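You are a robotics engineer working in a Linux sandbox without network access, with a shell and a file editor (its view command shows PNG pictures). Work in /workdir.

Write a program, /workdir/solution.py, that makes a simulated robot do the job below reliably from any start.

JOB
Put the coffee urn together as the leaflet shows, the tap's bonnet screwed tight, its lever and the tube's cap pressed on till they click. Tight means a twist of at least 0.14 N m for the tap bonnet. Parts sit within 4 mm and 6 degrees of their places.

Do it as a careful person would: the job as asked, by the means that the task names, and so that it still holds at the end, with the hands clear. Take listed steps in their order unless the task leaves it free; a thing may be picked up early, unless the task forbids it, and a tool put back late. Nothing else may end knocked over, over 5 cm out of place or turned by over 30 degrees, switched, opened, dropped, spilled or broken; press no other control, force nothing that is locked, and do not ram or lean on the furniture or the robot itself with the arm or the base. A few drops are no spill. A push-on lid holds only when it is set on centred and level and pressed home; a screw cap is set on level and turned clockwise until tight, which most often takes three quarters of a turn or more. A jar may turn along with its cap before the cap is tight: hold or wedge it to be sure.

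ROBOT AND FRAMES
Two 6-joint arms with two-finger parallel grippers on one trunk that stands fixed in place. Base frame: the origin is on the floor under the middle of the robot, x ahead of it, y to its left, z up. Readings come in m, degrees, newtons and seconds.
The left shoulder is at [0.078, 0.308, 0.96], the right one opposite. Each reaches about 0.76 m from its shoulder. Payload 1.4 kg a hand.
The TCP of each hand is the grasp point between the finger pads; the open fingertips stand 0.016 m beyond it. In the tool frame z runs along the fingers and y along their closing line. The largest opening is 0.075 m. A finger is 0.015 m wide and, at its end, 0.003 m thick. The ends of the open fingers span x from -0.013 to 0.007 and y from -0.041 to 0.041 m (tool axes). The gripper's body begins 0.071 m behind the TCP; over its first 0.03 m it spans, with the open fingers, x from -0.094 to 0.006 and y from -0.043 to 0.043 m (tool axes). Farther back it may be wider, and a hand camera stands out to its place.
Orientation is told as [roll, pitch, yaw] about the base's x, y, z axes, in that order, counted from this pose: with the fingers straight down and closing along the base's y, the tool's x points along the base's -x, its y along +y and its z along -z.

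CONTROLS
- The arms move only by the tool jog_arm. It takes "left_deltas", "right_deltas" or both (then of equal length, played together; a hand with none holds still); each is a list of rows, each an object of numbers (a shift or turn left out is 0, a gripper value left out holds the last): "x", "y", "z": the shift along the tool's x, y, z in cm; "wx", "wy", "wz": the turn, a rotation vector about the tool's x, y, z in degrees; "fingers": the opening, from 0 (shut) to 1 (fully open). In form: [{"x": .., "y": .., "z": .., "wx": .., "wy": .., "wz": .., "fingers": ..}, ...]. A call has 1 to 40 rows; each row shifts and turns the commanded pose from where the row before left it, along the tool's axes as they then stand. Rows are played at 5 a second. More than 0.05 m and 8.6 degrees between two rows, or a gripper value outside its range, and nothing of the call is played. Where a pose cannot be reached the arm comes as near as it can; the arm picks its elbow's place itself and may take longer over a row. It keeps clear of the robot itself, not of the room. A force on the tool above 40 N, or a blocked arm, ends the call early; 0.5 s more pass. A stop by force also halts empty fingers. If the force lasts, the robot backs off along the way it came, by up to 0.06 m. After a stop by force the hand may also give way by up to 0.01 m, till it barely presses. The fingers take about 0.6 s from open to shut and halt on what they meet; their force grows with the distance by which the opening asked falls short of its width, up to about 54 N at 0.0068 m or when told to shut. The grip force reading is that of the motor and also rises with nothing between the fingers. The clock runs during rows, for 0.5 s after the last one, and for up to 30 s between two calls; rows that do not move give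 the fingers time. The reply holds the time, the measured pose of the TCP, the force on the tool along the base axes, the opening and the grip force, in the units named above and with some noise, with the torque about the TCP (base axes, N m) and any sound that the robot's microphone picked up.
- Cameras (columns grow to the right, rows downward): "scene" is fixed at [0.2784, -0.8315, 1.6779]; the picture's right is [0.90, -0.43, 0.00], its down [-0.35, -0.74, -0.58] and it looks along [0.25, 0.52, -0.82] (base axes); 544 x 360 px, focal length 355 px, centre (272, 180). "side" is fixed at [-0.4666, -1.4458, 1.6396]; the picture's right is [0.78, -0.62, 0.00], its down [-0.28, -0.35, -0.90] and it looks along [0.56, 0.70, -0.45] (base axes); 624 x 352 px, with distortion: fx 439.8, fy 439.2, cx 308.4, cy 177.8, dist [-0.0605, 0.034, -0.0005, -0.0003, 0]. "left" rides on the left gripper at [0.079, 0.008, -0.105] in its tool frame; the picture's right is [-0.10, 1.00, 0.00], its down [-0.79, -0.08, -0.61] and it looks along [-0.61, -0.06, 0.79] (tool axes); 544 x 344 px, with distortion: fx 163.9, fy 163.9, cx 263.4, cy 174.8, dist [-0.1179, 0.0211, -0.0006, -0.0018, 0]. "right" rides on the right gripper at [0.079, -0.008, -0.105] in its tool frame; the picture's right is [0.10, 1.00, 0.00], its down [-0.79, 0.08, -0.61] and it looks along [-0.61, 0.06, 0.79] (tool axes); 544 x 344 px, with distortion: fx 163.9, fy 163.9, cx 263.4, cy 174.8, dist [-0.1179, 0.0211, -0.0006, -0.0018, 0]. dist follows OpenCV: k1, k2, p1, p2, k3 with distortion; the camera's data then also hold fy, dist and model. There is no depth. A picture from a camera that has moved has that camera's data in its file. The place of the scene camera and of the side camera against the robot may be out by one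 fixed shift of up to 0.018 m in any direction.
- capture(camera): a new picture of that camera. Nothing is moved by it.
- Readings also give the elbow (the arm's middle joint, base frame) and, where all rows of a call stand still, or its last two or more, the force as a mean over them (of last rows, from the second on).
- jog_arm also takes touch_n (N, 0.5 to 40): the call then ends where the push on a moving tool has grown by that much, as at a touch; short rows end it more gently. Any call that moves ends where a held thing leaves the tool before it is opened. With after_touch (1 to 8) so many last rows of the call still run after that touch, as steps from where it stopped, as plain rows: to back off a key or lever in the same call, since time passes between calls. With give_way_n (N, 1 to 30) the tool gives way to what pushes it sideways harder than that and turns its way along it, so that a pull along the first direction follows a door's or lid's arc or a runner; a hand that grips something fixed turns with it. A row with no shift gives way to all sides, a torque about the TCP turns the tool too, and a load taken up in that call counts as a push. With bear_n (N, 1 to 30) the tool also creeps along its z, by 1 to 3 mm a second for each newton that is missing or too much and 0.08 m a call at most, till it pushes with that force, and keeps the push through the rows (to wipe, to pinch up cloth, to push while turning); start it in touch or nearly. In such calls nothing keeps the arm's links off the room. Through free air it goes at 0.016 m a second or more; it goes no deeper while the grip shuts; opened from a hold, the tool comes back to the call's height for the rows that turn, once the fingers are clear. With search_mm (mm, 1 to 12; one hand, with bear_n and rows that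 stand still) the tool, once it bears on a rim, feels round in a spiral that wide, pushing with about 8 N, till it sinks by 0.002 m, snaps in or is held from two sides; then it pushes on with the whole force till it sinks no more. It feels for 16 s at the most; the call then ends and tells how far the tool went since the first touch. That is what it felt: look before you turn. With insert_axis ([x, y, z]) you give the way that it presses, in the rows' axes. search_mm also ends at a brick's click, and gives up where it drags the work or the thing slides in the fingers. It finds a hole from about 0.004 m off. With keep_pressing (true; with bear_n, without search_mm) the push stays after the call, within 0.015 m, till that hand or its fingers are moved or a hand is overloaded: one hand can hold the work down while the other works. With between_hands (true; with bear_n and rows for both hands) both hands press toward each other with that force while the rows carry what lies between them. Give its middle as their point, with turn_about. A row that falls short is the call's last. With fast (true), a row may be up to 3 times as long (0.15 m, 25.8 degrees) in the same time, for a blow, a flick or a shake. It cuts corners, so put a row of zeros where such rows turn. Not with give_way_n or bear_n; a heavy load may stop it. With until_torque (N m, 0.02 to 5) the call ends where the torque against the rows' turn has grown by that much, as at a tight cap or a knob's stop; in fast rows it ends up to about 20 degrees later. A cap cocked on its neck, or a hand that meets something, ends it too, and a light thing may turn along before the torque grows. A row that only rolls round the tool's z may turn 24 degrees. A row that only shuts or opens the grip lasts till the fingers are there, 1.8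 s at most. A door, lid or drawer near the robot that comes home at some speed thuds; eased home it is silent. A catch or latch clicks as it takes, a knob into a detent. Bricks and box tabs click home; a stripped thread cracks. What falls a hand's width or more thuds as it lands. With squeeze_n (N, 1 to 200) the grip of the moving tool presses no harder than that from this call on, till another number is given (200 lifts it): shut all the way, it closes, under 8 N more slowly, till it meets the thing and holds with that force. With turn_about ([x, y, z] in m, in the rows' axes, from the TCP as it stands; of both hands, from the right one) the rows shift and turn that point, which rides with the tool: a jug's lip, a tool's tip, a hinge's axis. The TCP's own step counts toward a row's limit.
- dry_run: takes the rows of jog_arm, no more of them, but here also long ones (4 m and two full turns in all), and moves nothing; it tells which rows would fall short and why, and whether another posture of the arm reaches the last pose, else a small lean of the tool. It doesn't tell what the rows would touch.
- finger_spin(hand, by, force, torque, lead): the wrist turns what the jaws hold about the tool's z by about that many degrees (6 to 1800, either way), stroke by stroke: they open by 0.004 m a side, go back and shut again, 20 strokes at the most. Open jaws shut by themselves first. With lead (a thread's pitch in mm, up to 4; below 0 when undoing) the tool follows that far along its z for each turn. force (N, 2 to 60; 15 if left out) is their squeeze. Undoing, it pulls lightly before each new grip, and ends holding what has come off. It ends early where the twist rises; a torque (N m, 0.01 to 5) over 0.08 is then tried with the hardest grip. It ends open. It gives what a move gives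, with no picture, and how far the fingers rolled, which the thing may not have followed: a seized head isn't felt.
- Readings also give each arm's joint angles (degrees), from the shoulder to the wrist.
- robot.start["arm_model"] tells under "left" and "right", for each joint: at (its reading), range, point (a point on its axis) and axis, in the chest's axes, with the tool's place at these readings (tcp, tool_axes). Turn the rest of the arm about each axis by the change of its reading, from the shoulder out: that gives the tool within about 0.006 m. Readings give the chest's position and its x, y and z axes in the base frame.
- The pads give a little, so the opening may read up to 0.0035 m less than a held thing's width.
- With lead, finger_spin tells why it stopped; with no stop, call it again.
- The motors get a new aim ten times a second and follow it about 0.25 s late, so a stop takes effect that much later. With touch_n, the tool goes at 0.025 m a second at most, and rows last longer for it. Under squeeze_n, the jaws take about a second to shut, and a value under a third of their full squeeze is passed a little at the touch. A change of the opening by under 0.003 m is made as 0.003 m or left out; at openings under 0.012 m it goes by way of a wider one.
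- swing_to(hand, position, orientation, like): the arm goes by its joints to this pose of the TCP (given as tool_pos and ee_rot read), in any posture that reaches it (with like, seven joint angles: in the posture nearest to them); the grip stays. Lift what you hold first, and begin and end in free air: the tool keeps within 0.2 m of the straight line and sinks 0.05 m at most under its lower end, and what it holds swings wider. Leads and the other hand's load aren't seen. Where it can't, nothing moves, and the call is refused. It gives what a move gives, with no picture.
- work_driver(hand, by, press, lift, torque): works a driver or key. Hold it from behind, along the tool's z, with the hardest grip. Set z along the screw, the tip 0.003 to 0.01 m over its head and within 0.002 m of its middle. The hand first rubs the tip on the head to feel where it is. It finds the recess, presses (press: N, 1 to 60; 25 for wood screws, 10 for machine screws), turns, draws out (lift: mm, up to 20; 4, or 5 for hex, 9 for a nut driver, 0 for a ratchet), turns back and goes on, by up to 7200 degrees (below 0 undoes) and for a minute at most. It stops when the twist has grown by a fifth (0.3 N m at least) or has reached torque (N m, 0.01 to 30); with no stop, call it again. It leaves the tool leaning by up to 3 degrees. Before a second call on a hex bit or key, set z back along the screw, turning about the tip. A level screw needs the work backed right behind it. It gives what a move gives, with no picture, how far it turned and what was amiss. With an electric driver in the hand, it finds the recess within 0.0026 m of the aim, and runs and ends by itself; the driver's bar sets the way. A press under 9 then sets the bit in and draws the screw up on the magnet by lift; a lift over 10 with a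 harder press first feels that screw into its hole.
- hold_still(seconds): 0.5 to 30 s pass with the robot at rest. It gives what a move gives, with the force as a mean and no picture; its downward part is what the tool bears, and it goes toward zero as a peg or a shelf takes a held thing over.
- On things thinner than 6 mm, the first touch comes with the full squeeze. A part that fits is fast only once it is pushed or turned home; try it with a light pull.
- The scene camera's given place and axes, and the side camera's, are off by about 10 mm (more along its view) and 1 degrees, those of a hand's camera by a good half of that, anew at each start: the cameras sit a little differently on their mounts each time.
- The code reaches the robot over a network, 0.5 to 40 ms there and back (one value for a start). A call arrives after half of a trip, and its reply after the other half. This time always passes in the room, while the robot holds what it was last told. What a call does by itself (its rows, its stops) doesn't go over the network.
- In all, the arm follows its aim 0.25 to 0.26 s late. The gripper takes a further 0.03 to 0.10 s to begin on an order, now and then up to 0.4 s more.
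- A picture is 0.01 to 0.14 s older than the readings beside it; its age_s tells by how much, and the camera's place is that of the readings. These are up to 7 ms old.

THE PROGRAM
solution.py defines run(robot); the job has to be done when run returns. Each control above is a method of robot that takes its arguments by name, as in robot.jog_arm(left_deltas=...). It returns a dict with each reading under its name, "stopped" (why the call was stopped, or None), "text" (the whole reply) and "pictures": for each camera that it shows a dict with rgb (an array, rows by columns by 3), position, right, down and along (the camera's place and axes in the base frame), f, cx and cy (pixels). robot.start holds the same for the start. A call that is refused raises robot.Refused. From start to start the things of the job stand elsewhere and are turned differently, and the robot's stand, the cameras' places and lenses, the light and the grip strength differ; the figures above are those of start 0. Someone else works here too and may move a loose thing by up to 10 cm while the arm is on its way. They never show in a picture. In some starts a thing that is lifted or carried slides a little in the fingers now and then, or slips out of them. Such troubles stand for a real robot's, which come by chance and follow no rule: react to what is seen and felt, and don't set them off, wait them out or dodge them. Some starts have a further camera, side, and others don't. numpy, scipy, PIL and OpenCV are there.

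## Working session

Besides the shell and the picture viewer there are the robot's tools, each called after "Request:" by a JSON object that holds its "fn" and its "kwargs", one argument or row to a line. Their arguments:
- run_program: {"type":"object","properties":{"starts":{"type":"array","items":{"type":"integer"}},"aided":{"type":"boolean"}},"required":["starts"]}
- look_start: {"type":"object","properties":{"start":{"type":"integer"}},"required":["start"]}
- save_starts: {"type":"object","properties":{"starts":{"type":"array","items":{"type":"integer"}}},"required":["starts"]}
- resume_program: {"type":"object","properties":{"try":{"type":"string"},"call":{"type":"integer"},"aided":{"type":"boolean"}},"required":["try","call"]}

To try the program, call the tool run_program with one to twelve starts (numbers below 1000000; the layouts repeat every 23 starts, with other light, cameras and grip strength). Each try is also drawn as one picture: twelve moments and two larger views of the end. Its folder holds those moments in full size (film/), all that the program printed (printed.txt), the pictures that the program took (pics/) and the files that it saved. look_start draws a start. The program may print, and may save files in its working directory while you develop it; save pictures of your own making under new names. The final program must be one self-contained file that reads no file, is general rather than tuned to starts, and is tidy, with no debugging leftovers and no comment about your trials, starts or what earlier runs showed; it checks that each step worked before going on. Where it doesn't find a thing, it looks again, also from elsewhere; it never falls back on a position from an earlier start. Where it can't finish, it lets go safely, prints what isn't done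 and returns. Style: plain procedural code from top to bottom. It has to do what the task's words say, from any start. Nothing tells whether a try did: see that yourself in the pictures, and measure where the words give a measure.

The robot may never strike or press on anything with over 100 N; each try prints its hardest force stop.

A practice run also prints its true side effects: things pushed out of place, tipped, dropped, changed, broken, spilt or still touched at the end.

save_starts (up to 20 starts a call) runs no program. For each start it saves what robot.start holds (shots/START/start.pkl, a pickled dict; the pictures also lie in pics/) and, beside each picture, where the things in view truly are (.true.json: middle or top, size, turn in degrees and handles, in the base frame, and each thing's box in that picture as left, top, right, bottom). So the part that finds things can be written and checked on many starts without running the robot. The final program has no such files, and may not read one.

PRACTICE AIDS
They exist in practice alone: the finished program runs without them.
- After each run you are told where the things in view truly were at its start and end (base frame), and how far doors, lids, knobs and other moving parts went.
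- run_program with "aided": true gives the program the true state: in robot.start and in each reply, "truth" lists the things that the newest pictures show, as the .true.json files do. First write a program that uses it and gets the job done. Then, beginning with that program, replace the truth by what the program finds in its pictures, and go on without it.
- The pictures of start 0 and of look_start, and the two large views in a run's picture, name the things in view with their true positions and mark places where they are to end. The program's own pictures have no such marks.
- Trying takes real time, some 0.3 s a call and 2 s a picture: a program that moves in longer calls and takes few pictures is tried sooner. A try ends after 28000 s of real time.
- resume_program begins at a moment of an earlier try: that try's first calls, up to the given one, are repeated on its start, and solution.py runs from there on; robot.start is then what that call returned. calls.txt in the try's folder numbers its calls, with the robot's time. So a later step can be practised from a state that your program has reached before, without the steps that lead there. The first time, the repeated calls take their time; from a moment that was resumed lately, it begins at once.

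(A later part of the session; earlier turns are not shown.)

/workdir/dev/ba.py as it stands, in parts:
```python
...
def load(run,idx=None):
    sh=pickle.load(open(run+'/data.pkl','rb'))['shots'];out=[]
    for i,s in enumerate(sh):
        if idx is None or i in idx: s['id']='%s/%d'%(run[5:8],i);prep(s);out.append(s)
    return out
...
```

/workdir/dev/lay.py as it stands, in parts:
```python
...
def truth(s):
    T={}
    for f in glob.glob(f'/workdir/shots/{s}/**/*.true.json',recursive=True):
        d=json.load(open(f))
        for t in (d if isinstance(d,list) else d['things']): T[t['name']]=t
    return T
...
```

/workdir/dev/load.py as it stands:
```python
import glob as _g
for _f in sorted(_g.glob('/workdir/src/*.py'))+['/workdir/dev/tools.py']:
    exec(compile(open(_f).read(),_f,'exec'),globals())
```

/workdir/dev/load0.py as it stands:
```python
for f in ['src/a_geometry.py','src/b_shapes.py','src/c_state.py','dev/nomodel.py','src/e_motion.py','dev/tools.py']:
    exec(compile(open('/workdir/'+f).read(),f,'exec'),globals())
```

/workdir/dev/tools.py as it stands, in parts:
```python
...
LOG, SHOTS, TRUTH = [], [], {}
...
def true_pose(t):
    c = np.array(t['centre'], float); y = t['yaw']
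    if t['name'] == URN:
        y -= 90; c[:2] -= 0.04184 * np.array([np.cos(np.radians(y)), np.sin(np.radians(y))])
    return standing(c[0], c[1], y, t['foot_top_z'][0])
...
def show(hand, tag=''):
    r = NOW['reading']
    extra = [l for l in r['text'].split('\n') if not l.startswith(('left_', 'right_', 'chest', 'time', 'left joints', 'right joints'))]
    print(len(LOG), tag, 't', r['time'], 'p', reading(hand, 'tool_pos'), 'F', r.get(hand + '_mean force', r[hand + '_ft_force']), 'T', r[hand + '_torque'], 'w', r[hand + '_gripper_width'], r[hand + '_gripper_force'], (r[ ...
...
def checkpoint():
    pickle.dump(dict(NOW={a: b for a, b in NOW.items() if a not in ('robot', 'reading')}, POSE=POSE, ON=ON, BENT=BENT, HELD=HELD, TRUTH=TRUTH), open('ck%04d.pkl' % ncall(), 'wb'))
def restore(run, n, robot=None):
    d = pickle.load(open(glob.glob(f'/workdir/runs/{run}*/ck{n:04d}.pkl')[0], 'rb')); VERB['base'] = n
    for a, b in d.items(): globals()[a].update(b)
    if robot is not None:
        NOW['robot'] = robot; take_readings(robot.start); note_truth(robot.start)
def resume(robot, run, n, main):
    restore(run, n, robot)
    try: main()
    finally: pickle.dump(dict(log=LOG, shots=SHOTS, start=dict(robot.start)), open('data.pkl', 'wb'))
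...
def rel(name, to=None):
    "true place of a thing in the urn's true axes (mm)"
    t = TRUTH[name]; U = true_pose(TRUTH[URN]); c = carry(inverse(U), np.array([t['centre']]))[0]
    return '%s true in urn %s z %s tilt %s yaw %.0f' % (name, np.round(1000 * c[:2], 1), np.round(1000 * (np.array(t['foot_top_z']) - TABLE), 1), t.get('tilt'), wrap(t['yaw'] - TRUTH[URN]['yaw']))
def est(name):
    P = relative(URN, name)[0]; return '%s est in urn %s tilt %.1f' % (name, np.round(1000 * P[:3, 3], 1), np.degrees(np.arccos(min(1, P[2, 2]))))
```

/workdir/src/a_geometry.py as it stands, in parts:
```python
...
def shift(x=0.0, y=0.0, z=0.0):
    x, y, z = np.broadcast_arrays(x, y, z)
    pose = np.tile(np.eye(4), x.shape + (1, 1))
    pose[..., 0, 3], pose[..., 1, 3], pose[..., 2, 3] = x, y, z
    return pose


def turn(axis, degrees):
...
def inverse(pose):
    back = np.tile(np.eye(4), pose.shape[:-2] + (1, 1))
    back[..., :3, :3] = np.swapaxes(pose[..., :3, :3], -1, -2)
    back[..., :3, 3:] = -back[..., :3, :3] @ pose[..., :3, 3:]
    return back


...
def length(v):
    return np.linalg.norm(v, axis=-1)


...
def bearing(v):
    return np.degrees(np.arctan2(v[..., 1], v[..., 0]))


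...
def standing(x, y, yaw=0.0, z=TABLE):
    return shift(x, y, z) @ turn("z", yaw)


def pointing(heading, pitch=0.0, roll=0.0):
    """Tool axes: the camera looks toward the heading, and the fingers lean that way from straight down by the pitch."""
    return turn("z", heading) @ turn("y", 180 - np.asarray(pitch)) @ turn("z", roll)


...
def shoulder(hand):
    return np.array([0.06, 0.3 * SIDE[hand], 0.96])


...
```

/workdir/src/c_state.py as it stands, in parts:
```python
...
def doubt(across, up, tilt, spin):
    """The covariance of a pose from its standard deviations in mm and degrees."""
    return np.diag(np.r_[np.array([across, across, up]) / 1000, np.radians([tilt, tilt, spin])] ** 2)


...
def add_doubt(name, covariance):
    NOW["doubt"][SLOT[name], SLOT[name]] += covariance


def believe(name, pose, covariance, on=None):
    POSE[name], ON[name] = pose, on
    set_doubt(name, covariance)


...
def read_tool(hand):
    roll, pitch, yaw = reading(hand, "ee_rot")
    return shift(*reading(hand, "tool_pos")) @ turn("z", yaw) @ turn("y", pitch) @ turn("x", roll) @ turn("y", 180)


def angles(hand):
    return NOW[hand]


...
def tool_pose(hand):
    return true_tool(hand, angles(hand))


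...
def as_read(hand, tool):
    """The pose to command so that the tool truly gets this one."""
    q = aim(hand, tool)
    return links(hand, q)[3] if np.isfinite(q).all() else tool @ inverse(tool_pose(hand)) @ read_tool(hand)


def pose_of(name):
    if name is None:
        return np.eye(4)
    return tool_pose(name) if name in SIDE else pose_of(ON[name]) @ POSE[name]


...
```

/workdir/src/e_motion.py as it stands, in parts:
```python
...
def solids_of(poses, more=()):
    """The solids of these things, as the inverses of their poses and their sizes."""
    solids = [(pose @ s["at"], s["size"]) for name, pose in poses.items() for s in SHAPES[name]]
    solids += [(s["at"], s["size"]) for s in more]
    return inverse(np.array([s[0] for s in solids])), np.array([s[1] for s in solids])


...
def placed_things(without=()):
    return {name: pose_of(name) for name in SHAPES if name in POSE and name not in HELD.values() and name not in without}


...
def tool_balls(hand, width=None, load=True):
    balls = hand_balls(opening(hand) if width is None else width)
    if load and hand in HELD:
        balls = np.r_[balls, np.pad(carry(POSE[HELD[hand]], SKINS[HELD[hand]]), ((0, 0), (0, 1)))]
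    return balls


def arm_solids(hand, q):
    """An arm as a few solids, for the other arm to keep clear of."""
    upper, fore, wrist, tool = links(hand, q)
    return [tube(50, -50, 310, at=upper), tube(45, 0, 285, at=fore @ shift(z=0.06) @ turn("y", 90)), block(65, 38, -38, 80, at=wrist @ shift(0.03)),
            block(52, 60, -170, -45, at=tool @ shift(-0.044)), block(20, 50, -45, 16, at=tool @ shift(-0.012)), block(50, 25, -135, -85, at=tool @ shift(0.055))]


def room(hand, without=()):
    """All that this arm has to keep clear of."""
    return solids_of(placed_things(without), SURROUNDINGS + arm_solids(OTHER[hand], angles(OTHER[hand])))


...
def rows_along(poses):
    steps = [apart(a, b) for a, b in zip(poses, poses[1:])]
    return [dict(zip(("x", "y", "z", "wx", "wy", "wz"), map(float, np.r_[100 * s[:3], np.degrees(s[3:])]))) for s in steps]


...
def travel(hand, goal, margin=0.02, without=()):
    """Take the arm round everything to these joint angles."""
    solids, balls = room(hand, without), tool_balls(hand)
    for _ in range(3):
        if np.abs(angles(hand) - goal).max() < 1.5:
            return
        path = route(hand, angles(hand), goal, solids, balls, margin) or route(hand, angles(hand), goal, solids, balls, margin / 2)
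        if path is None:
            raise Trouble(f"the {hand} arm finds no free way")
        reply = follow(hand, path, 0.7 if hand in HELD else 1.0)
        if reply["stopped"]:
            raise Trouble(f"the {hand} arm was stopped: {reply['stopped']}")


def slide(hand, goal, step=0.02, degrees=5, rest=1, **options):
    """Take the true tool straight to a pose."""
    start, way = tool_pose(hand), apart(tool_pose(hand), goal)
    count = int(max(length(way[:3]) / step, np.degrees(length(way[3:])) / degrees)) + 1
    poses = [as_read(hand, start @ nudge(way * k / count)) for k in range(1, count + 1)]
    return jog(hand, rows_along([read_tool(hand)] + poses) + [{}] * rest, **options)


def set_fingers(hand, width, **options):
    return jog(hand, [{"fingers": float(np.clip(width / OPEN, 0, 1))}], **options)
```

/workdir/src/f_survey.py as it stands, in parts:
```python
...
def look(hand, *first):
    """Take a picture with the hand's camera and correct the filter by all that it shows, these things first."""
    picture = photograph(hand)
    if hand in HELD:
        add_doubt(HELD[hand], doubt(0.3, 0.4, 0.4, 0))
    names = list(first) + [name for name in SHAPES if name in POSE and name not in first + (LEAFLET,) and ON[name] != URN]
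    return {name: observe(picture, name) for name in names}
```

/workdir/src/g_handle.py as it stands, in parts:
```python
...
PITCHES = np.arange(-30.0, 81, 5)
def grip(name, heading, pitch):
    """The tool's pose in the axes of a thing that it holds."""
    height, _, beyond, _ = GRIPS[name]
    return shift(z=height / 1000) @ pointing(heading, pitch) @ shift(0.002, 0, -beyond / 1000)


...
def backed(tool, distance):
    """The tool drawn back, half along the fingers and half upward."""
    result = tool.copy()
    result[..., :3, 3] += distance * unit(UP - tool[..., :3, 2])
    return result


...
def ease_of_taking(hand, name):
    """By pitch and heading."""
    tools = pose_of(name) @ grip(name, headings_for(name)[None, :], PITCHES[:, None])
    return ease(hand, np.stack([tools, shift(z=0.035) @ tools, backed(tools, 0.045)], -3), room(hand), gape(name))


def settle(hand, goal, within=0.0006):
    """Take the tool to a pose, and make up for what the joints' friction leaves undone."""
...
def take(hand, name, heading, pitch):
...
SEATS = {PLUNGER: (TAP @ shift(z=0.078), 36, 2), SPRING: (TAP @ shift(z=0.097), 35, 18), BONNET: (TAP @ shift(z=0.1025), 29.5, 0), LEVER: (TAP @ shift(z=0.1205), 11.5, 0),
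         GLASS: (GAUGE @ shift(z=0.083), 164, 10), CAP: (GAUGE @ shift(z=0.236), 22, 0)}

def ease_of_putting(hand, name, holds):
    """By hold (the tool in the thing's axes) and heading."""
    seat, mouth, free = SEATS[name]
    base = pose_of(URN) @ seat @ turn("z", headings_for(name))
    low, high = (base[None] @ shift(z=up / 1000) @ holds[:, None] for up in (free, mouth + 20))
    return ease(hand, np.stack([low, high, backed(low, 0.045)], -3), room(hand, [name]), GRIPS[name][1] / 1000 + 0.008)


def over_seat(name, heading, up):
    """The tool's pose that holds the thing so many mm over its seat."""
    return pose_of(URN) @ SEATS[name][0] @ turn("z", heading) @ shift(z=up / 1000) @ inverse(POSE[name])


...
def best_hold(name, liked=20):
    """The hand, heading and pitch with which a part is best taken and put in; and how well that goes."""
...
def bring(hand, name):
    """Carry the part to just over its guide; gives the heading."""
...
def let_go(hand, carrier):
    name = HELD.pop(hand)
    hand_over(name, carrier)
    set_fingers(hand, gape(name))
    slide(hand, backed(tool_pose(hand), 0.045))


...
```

```bash
cd /workdir; python3 - <<'E'
import re
p='src/e_motion.py'; s=open(p).read()
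s=s.replace('''def room(hand, without=()):
    """All that this arm has to keep clear of."""
    return solids_of(placed_things(without), SURROUNDINGS + arm_solids(OTHER[hand], angles(OTHER[hand])))
''','''def room(without=(), arm=None):
    """All that has to be kept clear of: the things, the table, the trunk and perhaps an arm."""
    return solids_of(placed_things(without), SURROUNDINGS + (arm_solids(arm, angles(arm)) if arm else []))
''').replace("solids, balls = room(hand, without), tool_balls(hand)","solids, balls = room(without, OTHER[hand]), tool_balls(hand)")
open(p,'w').write(s)
p='src/g_handle.py'; s=open(p).read()
s=s.replace("room(hand, [name])","room([name])").replace("room(hand)","room()")
s=s.replace("CAP: (GAUGE @ shift(z=0.236), 22, 0)}","CAP: (GAUGE @ shift(z=0.236), 22, 0),\n         STEM: (shift(z=0.053), 15, 3), BASKET: (shift(z=0.1656), 77, 20), SPREADER: (shift(z=0.228), 15, 8), LID: (shift(z=0.255), 8, 0)}")
open(p,'w').write(s)
E
cat > dev/t3.py <<'E'
exec(open('/workdir/dev/load.py').read())
restore('011',17)
NOW['reading']={'left_gripper_width':0.03,'right_gripper_width':0.03,'time':0}
for k in list(POSE):
    if k in SHAPES and k!=URN: del POSE[k]
for h in SIDE:
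    POSE[h+' base']=shift(*shoulder(h)); POSE[h+' drift']=np.eye(4); BENT[h+' joints']*=0; BENT[h+' sag']*=0
for name,frees in ((STEM,(0,10,20,30)),(BASKET,(0,15,30,45)),(SPREADER,(0,10,20)),(LID,(0,))):
  for free in frees:
    SEATS[name]=SEATS[name][:2]+(free,)
    out=[]
    for r in np.arange(0.46,0.70,0.02):
        POSE[URN]=standing(0.06+r,-0.3,135)
        e=ease_of_putting('right',name,grip(name,0,PITCHES)).max(1); ok=PITCHES[e>0]
        out.append('%.2f:%s'%(r,'%d..%d'%(ok[0],ok[-1]) if len(ok) else '-'))
    print(name[-6:],free,' '.join(out))
del POSE[URN]
for name in (STEM,BASKET,SPREADER,LID,CAP,BONNET):
    out=[]
    for r in np.r_[0.2,0.25,np.arange(0.52,0.78,0.02)]:
        believe(name,standing(0.06+r*.7,-0.3-r*.714),doubt(1,1,1,1))
        e=ease_of_taking('right',name).max(1); ok=PITCHES[e>0]
        out.append('%.2f:%s'%(r,'%d..%d'%(ok[0],ok[-1]) if len(ok) else '-'))
    del POSE[name]
    print('take',name[-6:],' '.join(out))
E
time python3 dev/t3.py
```

```text
p stem 0 0.46:-25..60 0.48:-25..60 0.50:25..60 0.52:30..60 0.54:35..60 0.56:35..60 0.58:40..60 0.60:45..60 0.62:50..60 0.64:55..60 0.66:60..60 0.68:-
p stem 10 0.46:-30..65 0.48:-30..65 0.50:-30..65 0.52:30..65 0.54:35..65 0.56:35..65 0.58:40..65 0.60:45..65 0.62:50..65 0.64:55..65 0.66:60..65 0.68:65..65
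p stem 20 0.46:-30..75 0.48:-30..75 0.50:-30..75 0.52:30..75 0.54:35..75 0.56:40..75 0.58:40..75 0.60:45..75 0.62:50..75 0.64:55..75 0.66:60..75 0.68:65..75
p stem 30 0.46:-30..80 0.48:-30..80 0.50:-30..80 0.52:35..80 0.54:35..80 0.56:40..80 0.58:45..80 0.60:45..80 0.62:50..80 0.64:55..80 0.66:60..80 0.68:65..80
basket 0 0.46:25..55 0.48:30..55 0.50:35..55 0.52:40..55 0.54:40..55 0.56:45..55 0.58:50..55 0.60:55..55 0.62:55..55 0.64:- 0.66:- 0.68:-
basket 15 0.46:-30..65 0.48:30..65 0.50:35..65 0.52:40..65 0.54:40..65 0.56:45..65 0.58:50..65 0.60:55..65 0.62:55..65 0.64:60..65 0.66:65..65 0.68:-
basket 30 0.46:-30..75 0.48:30..75 0.50:35..75 0.52:40..75 0.54:40..75 0.56:45..75 0.58:50..75 0.60:50..75 0.62:55..75 0.64:60..75 0.66:65..75 0.68:70..75
basket 45 0.46:-30..80 0.48:30..80 0.50:35..80 0.52:40..80 0.54:40..80 0.56:45..80 0.58:50..80 0.60:50..80 0.62:55..80 0.64:60..80 0.66:65..80 0.68:70..80
 plate 0 0.46:-30..65 0.48:-30..65 0.50:-30..65 0.52:30..65 0.54:35..65 0.56:40..65 0.58:40..65 0.60:45..65 0.62:50..65 0.64:55..65 0.66:60..65 0.68:60..65
 plate 10 0.46:-30..70 0.48:-30..70 0.50:-30..70 0.52:30..70 0.54:35..70 0.56:40..70 0.58:40..70 0.60:45..70 0.62:50..70 0.64:55..70 0.66:60..70 0.68:60..70
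 plate 20 0.46:-30..80 0.48:-30..80 0.50:-30..80 0.52:35..80 0.54:35..80 0.56:40..80 0.58:45..80 0.60:45..80 0.62:50..80 0.64:55..80 0.66:60..80 0.68:60..80
rn lid 0 0.46:30..80 0.48:30..80 0.50:35..80 0.52:40..80 0.54:40..80 0.56:45..80 0.58:50..80 0.60:50..80 0.62:55..80 0.64:60..80 0.66:65..80 0.68:70..80
take p stem 0.20:-30..65 0.25:-30..80 0.52:-30..80 0.54:25..80 0.56:30..80 0.58:35..80 0.60:40..80 0.62:45..80 0.64:50..80 0.66:50..80 0.68:55..80 0.70:60..80 0.72:65..80 0.74:75..80 0.76:80..80
take basket 0.20:-30..55 0.25:-30..65 0.52:-30..65 0.54:-30..65 0.56:-30..65 0.58:25..65 0.60:30..65 0.62:35..65 0.64:40..65 0.66:45..65 0.68:50..65 0.70:55..65 0.72:60..65 0.74:- 0.76:-
take  plate 0.20:-30..45 0.25:-30..45 0.52:-30..45 0.54:-30..45 0.56:-30..45 0.58:-30..45 0.60:30..45 0.62:35..45 0.64:35..45 0.66:40..45 0.68:45..45 0.70:- 0.72:- 0.74:- 0.76:-
take rn lid 0.20:-30..45 0.25:-30..60 0.52:-30..60 0.54:-30..60 0.56:-30..60 0.58:-30..60 0.60:30..60 0.62:35..60 0.64:40..60 0.66:45..60 0.68:50..60 0.70:55..60 0.72:60..60 0.74:- 0.76:-
take be cap 0.20:-30..45 0.25:-30..45 0.52:-30..45 0.54:-30..45 0.56:-30..45 0.58:-30..45 0.60:30..45 0.62:35..45 0.64:40..45 0.66:45..45 0.68:- 0.70:- 0.72:- 0.74:- 0.76:-
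take bonnet 0.20:-30..10 0.25:-30..45 0.52:-30..45 0.54:-30..45 0.56:-30..45 0.58:-30..45 0.60:30..45 0.62:35..45 0.64:35..45 0.66:40..45 0.68:45..45 0.70:- 0.72:- 0.74:- 0.76:-
real	0m4.435s
user	0m4.395s
sys	0m0.077s
```

```bash
cd /workdir; cat > solution.py <<'E'
exec(open('/workdir/dev/load.py').read())
def haul(hand, hold, width, path):
    goal=lambda: pose_of(URN)@hold
    set_fingers(hand,width+0.02)
    travel(hand, aim(hand, backed(goal(),0.1))); look(hand,URN)
    travel(hand, aim(hand, backed(goal(),0.04)),0.01); look(hand,URN)
    settle(hand,goal(),0.001); set_fingers(hand,0,squeeze_n=30); show(hand,'gripped')
    start=pose_of(URN); hold=inverse(start)@tool_pose(hand)
    jog(hand, rows_along([read_tool(hand)]+[as_read(hand,start@p@hold) for p in path])+[{}]); show(hand,'hauled')
    set_fingers(hand,width+0.02)
    now=tool_pose(hand)@inverse(hold); POSE[URN]=standing(now[0,3],now[1,3],bearing(now[:,0]),POSE[URN][2,3]); add_doubt(URN,doubt(8,0,0,6))
    print('planned',(start@path[-1])[:2,3],bearing((start@path[-1])[:,0]),'hand',now[:2,3],bearing(now[:,0]),'true',true_pose(TRUTH[URN])[:2,3],TRUTH[URN]['yaw']-90)
    slide(hand,backed(tool_pose(hand),0.06)); look(hand,URN); print(pose_of(URN)[:2,3],bearing(pose_of(URN)[:,0]),'true',true_pose(TRUTH[URN])[:2,3],TRUTH[URN]['yaw']-90)
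def arc(axle,pull,turned,n):
    p=[shift(-axle)]
    for k in range(n): p.append(p[-1]@turn('z',turned/n/2)@shift(pull/n)@turn('z',turned/n/2))
    return [q@shift(axle) for q in p[1:]]
def main():
    print(pose_of(URN)[:2,3],bearing(pose_of(URN)[:,0]))
    haul('right',TAP@shift(z=0.098)@pointing(200,25)@shift(0.002,0,-0.008),0.031,arc(0.039,0.12,14,14)); checkpoint()
    name=STEM
    m,hand,h,p=best_hold(name,30); print(m,hand,h,p)
    take(hand,name,h,p); show(hand,'taken'); print(est(name),'|',rel(name)); checkpoint()
    h=bring(hand,name); look(hand,name,URN); print(h,est(name),'|',rel(name)); checkpoint()
    slide(hand, over_seat(name,h,-12), 0.003, touch_n=5); show(hand,'down'); look(hand,name,URN); print(est(name),'|',rel(name)); checkpoint()
    let_go(hand,URN); look(hand,URN,name); print(est(name),'|',rel(name)); checkpoint()
def run(robot): resume(robot,'011',17,main)
E
```

```text
(no output)
```

Request:
{"fn": "resume_program", "kwargs": {
  "try": "011_start18",
  "call": 17,
  "aided": true
}}

```text
start 18: the program crashed; ended at 25 s after 1 calls; force stops 0; side effects: none; picture: runs/023_start18/film.png
truly, at the start (base frame, m): coffee urn middle [0.599, 0.055, 0.87], turned -97.0 degrees; tap plunger middle [0.401, 0.397, 0.789], turned -92.0 degrees; tap spring middle [0.399, 0.342, 0.77], turned -92.0 degrees; sight tube middle [0.394, 0.227, 0.831], turned -92.0 degrees; pump stem middle [0.605, -0.381, 0.835], turned 54.0 degrees; coffee basket middle [0.625, -0.209, 0.775], turned 30.0 degrees; spreader plate middle [0.429, -0.224, 0.748], turned 177.0 degrees; urn lid middle [0.709, 0.364, 0.764], turned 26.0 degrees; tap bonnet middle [0.496, 0.377, 0.749], turned -167.0 degrees; tap lever middle [0.396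, 0.284, 0.788], turned -92.0 degrees; tube cap middle [0.391, -0.045, 0.752], turned -22.0 degrees; tap parts board middle [0.397, 0.312, 0.756], turned -92.0 degrees
truly, at the end (base frame, m): coffee urn middle [0.599, 0.055, 0.87], turned -97.0 degrees; tap plunger middle [0.401, 0.397, 0.789], turned -92.0 degrees; tap spring middle [0.399, 0.342, 0.77], turned -92.0 degrees; sight tube middle [0.394, 0.227, 0.831], turned -92.0 degrees; pump stem middle [0.605, -0.381, 0.835], turned 54.0 degrees; coffee basket middle [0.625, -0.209, 0.775], turned 30.0 degrees; spreader plate middle [0.429, -0.224, 0.748], turned 177.0 degrees; urn lid middle [0.709, 0.364, 0.764], turned 26.0 degrees; tap bonnet middle [0.496, 0.377, 0.749], turned -167.0 degrees; tap lever middle [0.396, 0.284, 0.788], turned -92.0 degrees; tube cap middle [0.391, -0.045, 0.752], turned -22.0 degrees; tap parts board middle [0.397, 0.312, 0.756], turned -92.0 degrees
[0.6453 0.0501] 172.6812904676819
Traceback (most recent call last):
  File "solution.py", line 27, in run
    def run(robot): resume(robot,'011',17,main)
                    ~~~~~~^^^^^^^^^^^^^^^^^^^^^
  File "/workdir/dev/tools.py", line 105, in resume
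    try: main()
         ~~~~^^
  File "solution.py", line 20, in main
    haul('right',TAP@shift(z=0.098)@pointing(200,25)@shift(0.002,0,-0.008),0.031,arc(0.039,0.12,14,14)); checkpoint()
    ~~~~^^^^^^^^^^^^^^^^^^^^^^^^^^^^^^^^^^^^^^^^^^^^^^^^^^^^^^^^^^^^^^^^^^^^^^^^^^^^^^^^^^^^^^^^^^^^^^^
  File "solution.py", line 5, in haul
    travel(hand, aim(hand, backed(goal(),0.1))); look(hand,URN)
    ~~~~~~^^^^^^^^^^^^^^^^^^^^^^^^^^^^^^^^^^^^^
  File "/workdir/src/e_motion.py", line 173, in travel
    path = route(hand, angles(hand), goal, solids, balls, margin) or route(hand, angles(hand), goal, solids, balls, margin / 2)
           ~~~~~^^^^^^^^^^^^^^^^^^^^^^^^^^^^^^^^^^^^^^^^^^^^^^^^^
  File "/workdir/src/e_motion.py", line 116, in route
    if grow(trees[0], goal) == 1:
       ~~~~^^^^^^^^^^^^^^^^
  File "/workdir/src/e_motion.py", line 103, in grow
    share = free_share(tree[nearest][0], toward)
  File "/workdir/src/e_motion.py", line 93, in free_share
    line = between(a, b)
  File "/workdir/src/e_motion.py", line 85, in between
    return np.linspace(a, b, int(np.abs(b - a).max() / step) + 2)
                             ~~~^^^^^^^^^^^^^^^^^^^^^^^^^^^^
ValueError: cannot convert float NaN to integer
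```

```bash
cd /workdir; cat > dev/t4.py <<'E'
exec(open('/workdir/dev/load.py').read())
import sys; sys.path.insert(0,'dev'); from lay import truth
names=[URN,BOARD,PLUNGER,GLASS,BONNET,CAP,STEM,BASKET,SPREADER,LID]
print('   '+' '.join('%-8s'%n[-7:] for n in names))
for s in range(40):
    T=truth(s); row=[]
    for n in names:
        if n in T:
            p=true_pose(T[n])[:2,3]; row.append('%2.0f/%2.0f   '%tuple(100*length(p-shoulder(h)[:2]) for h in SIDE))
        else: row.append('  -     ')
    U=true_pose(T[URN]); print('%2d'%s,' '.join(row),np.round(U[:2,3],2),'%.0f'%bearing(U[:,0]), LEAFLET in T)
E
python3 dev/t4.py; cat dev/sv.py; ls shots/13 shots/13/pics
```

```text
   fee urn  s board  plunger  ht tube   bonnet  ube cap  mp stem   basket  r plate  urn lid 
 0 78/68    46/61    44/68    49/55    53/69    70/40    54/47    91/61    100/54    71/85    [ 0.72 -0.12] -179 False
 1 69/68    38/69    35/75    42/64    49/46    62/31    72/56    91/63    81/44    60/91    [ 0.68 -0.  ] 83 False
 2 64/74    36/66    38/74    37/59    42/84    48/48    76/36    73/57    84/51    63/94    [0.67 0.12] -174 False
 3 69/68    35/61    34/68    38/53    55/34    63/44    64/28    78/52    90/43    67/88    [ 0.68 -0.01] 174 False
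 4 56/70    34/70    35/77    36/63    44/91    54/48    61/38    68/59    82/53    56/89    [0.6  0.14] 6 False
 5 64/72    29/69    31/77    30/62    37/66    44/44    39/57    68/57    80/47    59/95    [0.66 0.1 ] 88 False
 6 75/69    38/62    38/69    40/54    60/45    50/44    66/39    84/57    92/47    61/85    [ 0.71 -0.08] 104 False
 7 66/66    37/75    37/81    40/69    48/69    41/50    68/46    85/64    91/52    58/91    [0.65 0.01] -177 False
 8 61/69    29/64    30/71    31/56    37/75    40/52    64/44    77/61    77/41    56/92    [0.63 0.08] 93 False
 9 65/68    36/69    40/78    35/61    56/42    68/44    61/28    90/59    88/41    65/90    [0.65 0.03] -105 False
10 76/67    45/57    42/63    49/52    43/74    55/39    66/34    81/51    94/50    67/85    [ 0.7 -0.1] 176 False
11 77/67    41/65    35/68    47/63    55/46    88/49    68/37    90/62    101/56    73/87    [ 0.71 -0.12] 179 False
12 69/82    40/68    39/75    43/62    47/90    60/43    53/51    81/64    75/46    70/106    [0.74 0.16] -138 False
13 52/94    21/80    27/87    18/74    29/87    27/81    31/73    46/67    68/70    56/112    [0.54 0.51] 55 False
14 69/82    42/73    43/80    43/66    44/56    45/49    63/44    81/62    76/39    69/100    [0.74 0.16] -80 False
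15 69/65    44/69    39/72    50/66    60/47    56/51    74/42    89/63    96/54    69/87    [ 0.66 -0.04] 2 False
16 71/66    36/65    37/72    38/57    48/43    60/33    75/40    83/52    97/50    60/83    [ 0.67 -0.06] -178 False
17 69/64    41/68    41/75    43/61    45/55    54/42    73/39    86/59    93/50    60/79    [ 0.65 -0.06] -18 False
18 63/68    34/70    35/78    34/62    44/81    48/42    87/55    76/57    64/38    65/93    [0.64 0.05] 173 False
19 79/75    41/69    42/76    41/61    49/57    62/40    61/50    87/69    96/54    62/92    [ 0.77 -0.04] 94 False
20 70/69    38/64    34/69    43/60    38/48    65/43    67/36    82/56    96/55    63/87    [ 0.69 -0.01] -92 False
21 69/60    33/56    31/63    38/49    40/77    52/37    64/29    87/55    92/44    61/75    [ 0.62 -0.1 ] -173 False
22 70/63    36/62    37/70    37/55    62/32    74/42    72/27    83/54    99/51    74/90    [ 0.65 -0.07] -172 False
23 78/68    46/61    44/68    49/55    53/69    70/40    54/47    91/61    100/54    71/85    [ 0.72 -0.12] -179 False
24 69/68    38/69    35/75    42/64    49/46    62/31    72/56    91/63    81/44    60/91    [ 0.68 -0.  ] 83 False
25 64/74    36/66    38/74    37/59    42/84    48/48    76/36    73/57    84/51    63/94    [0.67 0.12] -174 False
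26 69/68    35/61    34/68    38/53    55/34    63/44    64/28    78/52    90/43    67/88    [ 0.68 -0.01] 174 False
27 56/70    34/70    35/77    36/63    44/91    54/48    61/38    68/59    82/53    56/89    [0.6  0.14] 6 False
28 64/72    29/69    31/77    30/62    37/66    44/44    39/57    68/57    80/47    59/95    [0.66 0.1 ] 88 False
29 75/69    38/62    38/69    40/54    60/45    50/44    66/39    84/57    92/47    61/85    [ 0.71 -0.08] 104 False
30 66/66    37/75    37/81    40/69    48/69    41/50    68/46    85/64    91/52    58/91    [0.65 0.01] -177 False
31 61/69    29/64    30/71    31/56    37/75    40/52    64/44    77/61    77/41    56/92    [0.63 0.08] 93 False
32 65/68    36/69    40/78    35/61    56/42    68/44    61/28    90/59    88/41    65/90    [0.65 0.03] -105 False
33 76/67    45/57    42/63    49/52    43/74    55/39    66/34    81/51    94/50    67/85    [ 0.7 -0.1] 176 False
34 77/67    41/65    35/68    47/63    55/46    88/49    68/37    90/62    101/56    73/87    [ 0.71 -0.12] 179 False
35 69/82    40/68    39/75    43/62    47/90    60/43    53/51    81/64    75/46    70/106    [0.74 0.16] -138 False
36 52/94    21/80    27/87    18/74    29/87    27/81    31/73    46/67    68/70    56/112    [0.54 0.51] 55 False
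37 69/82    42/73    43/80    43/66    44/56    45/49    63/44    81/62    76/39    69/100    [0.74 0.16] -80 False
38 69/65    44/69    39/72    50/66    60/47    56/51    74/42    89/63    96/54    69/87    [ 0.66 -0.04] 2 False
39 71/66    36/65    37/72    38/57    48/43    60/33    75/40    83/52    97/50    60/83    [ 0.67 -0.06] -178 False
exec(open('/workdir/dev/load.py').read())
def load_run(run, idx=None):
    d=pickle.load(open(run+'/data.pkl','rb')); begin(Fake(d['start'])); TRUTH.clear(); note_truth(d['start'])
    P=[prepare(c,p) for c,p in d['start']['pictures'].items() if c in SIDE]
    F=[prepare(c,p) for c,p in d['start']['pictures'].items() if c not in SIDE]
    for i,s in enumerate(d['shots']):
        if idx is not None and i not in idx: continue
        take_readings(s['read']); P.append(prepare(s['cam'],s)); TRUTH.update(s['truth'])
    return d,P,F
shots/13:
pics
start.pkl

shots/13/pics:
000_left.json
000_left.png
000_left.true.json
000_right.json
000_right.png
000_right.true.json
000_scene.json
000_scene.png
000_scene.true.json
000_side.json
000_side.png
000_side.true.json
```

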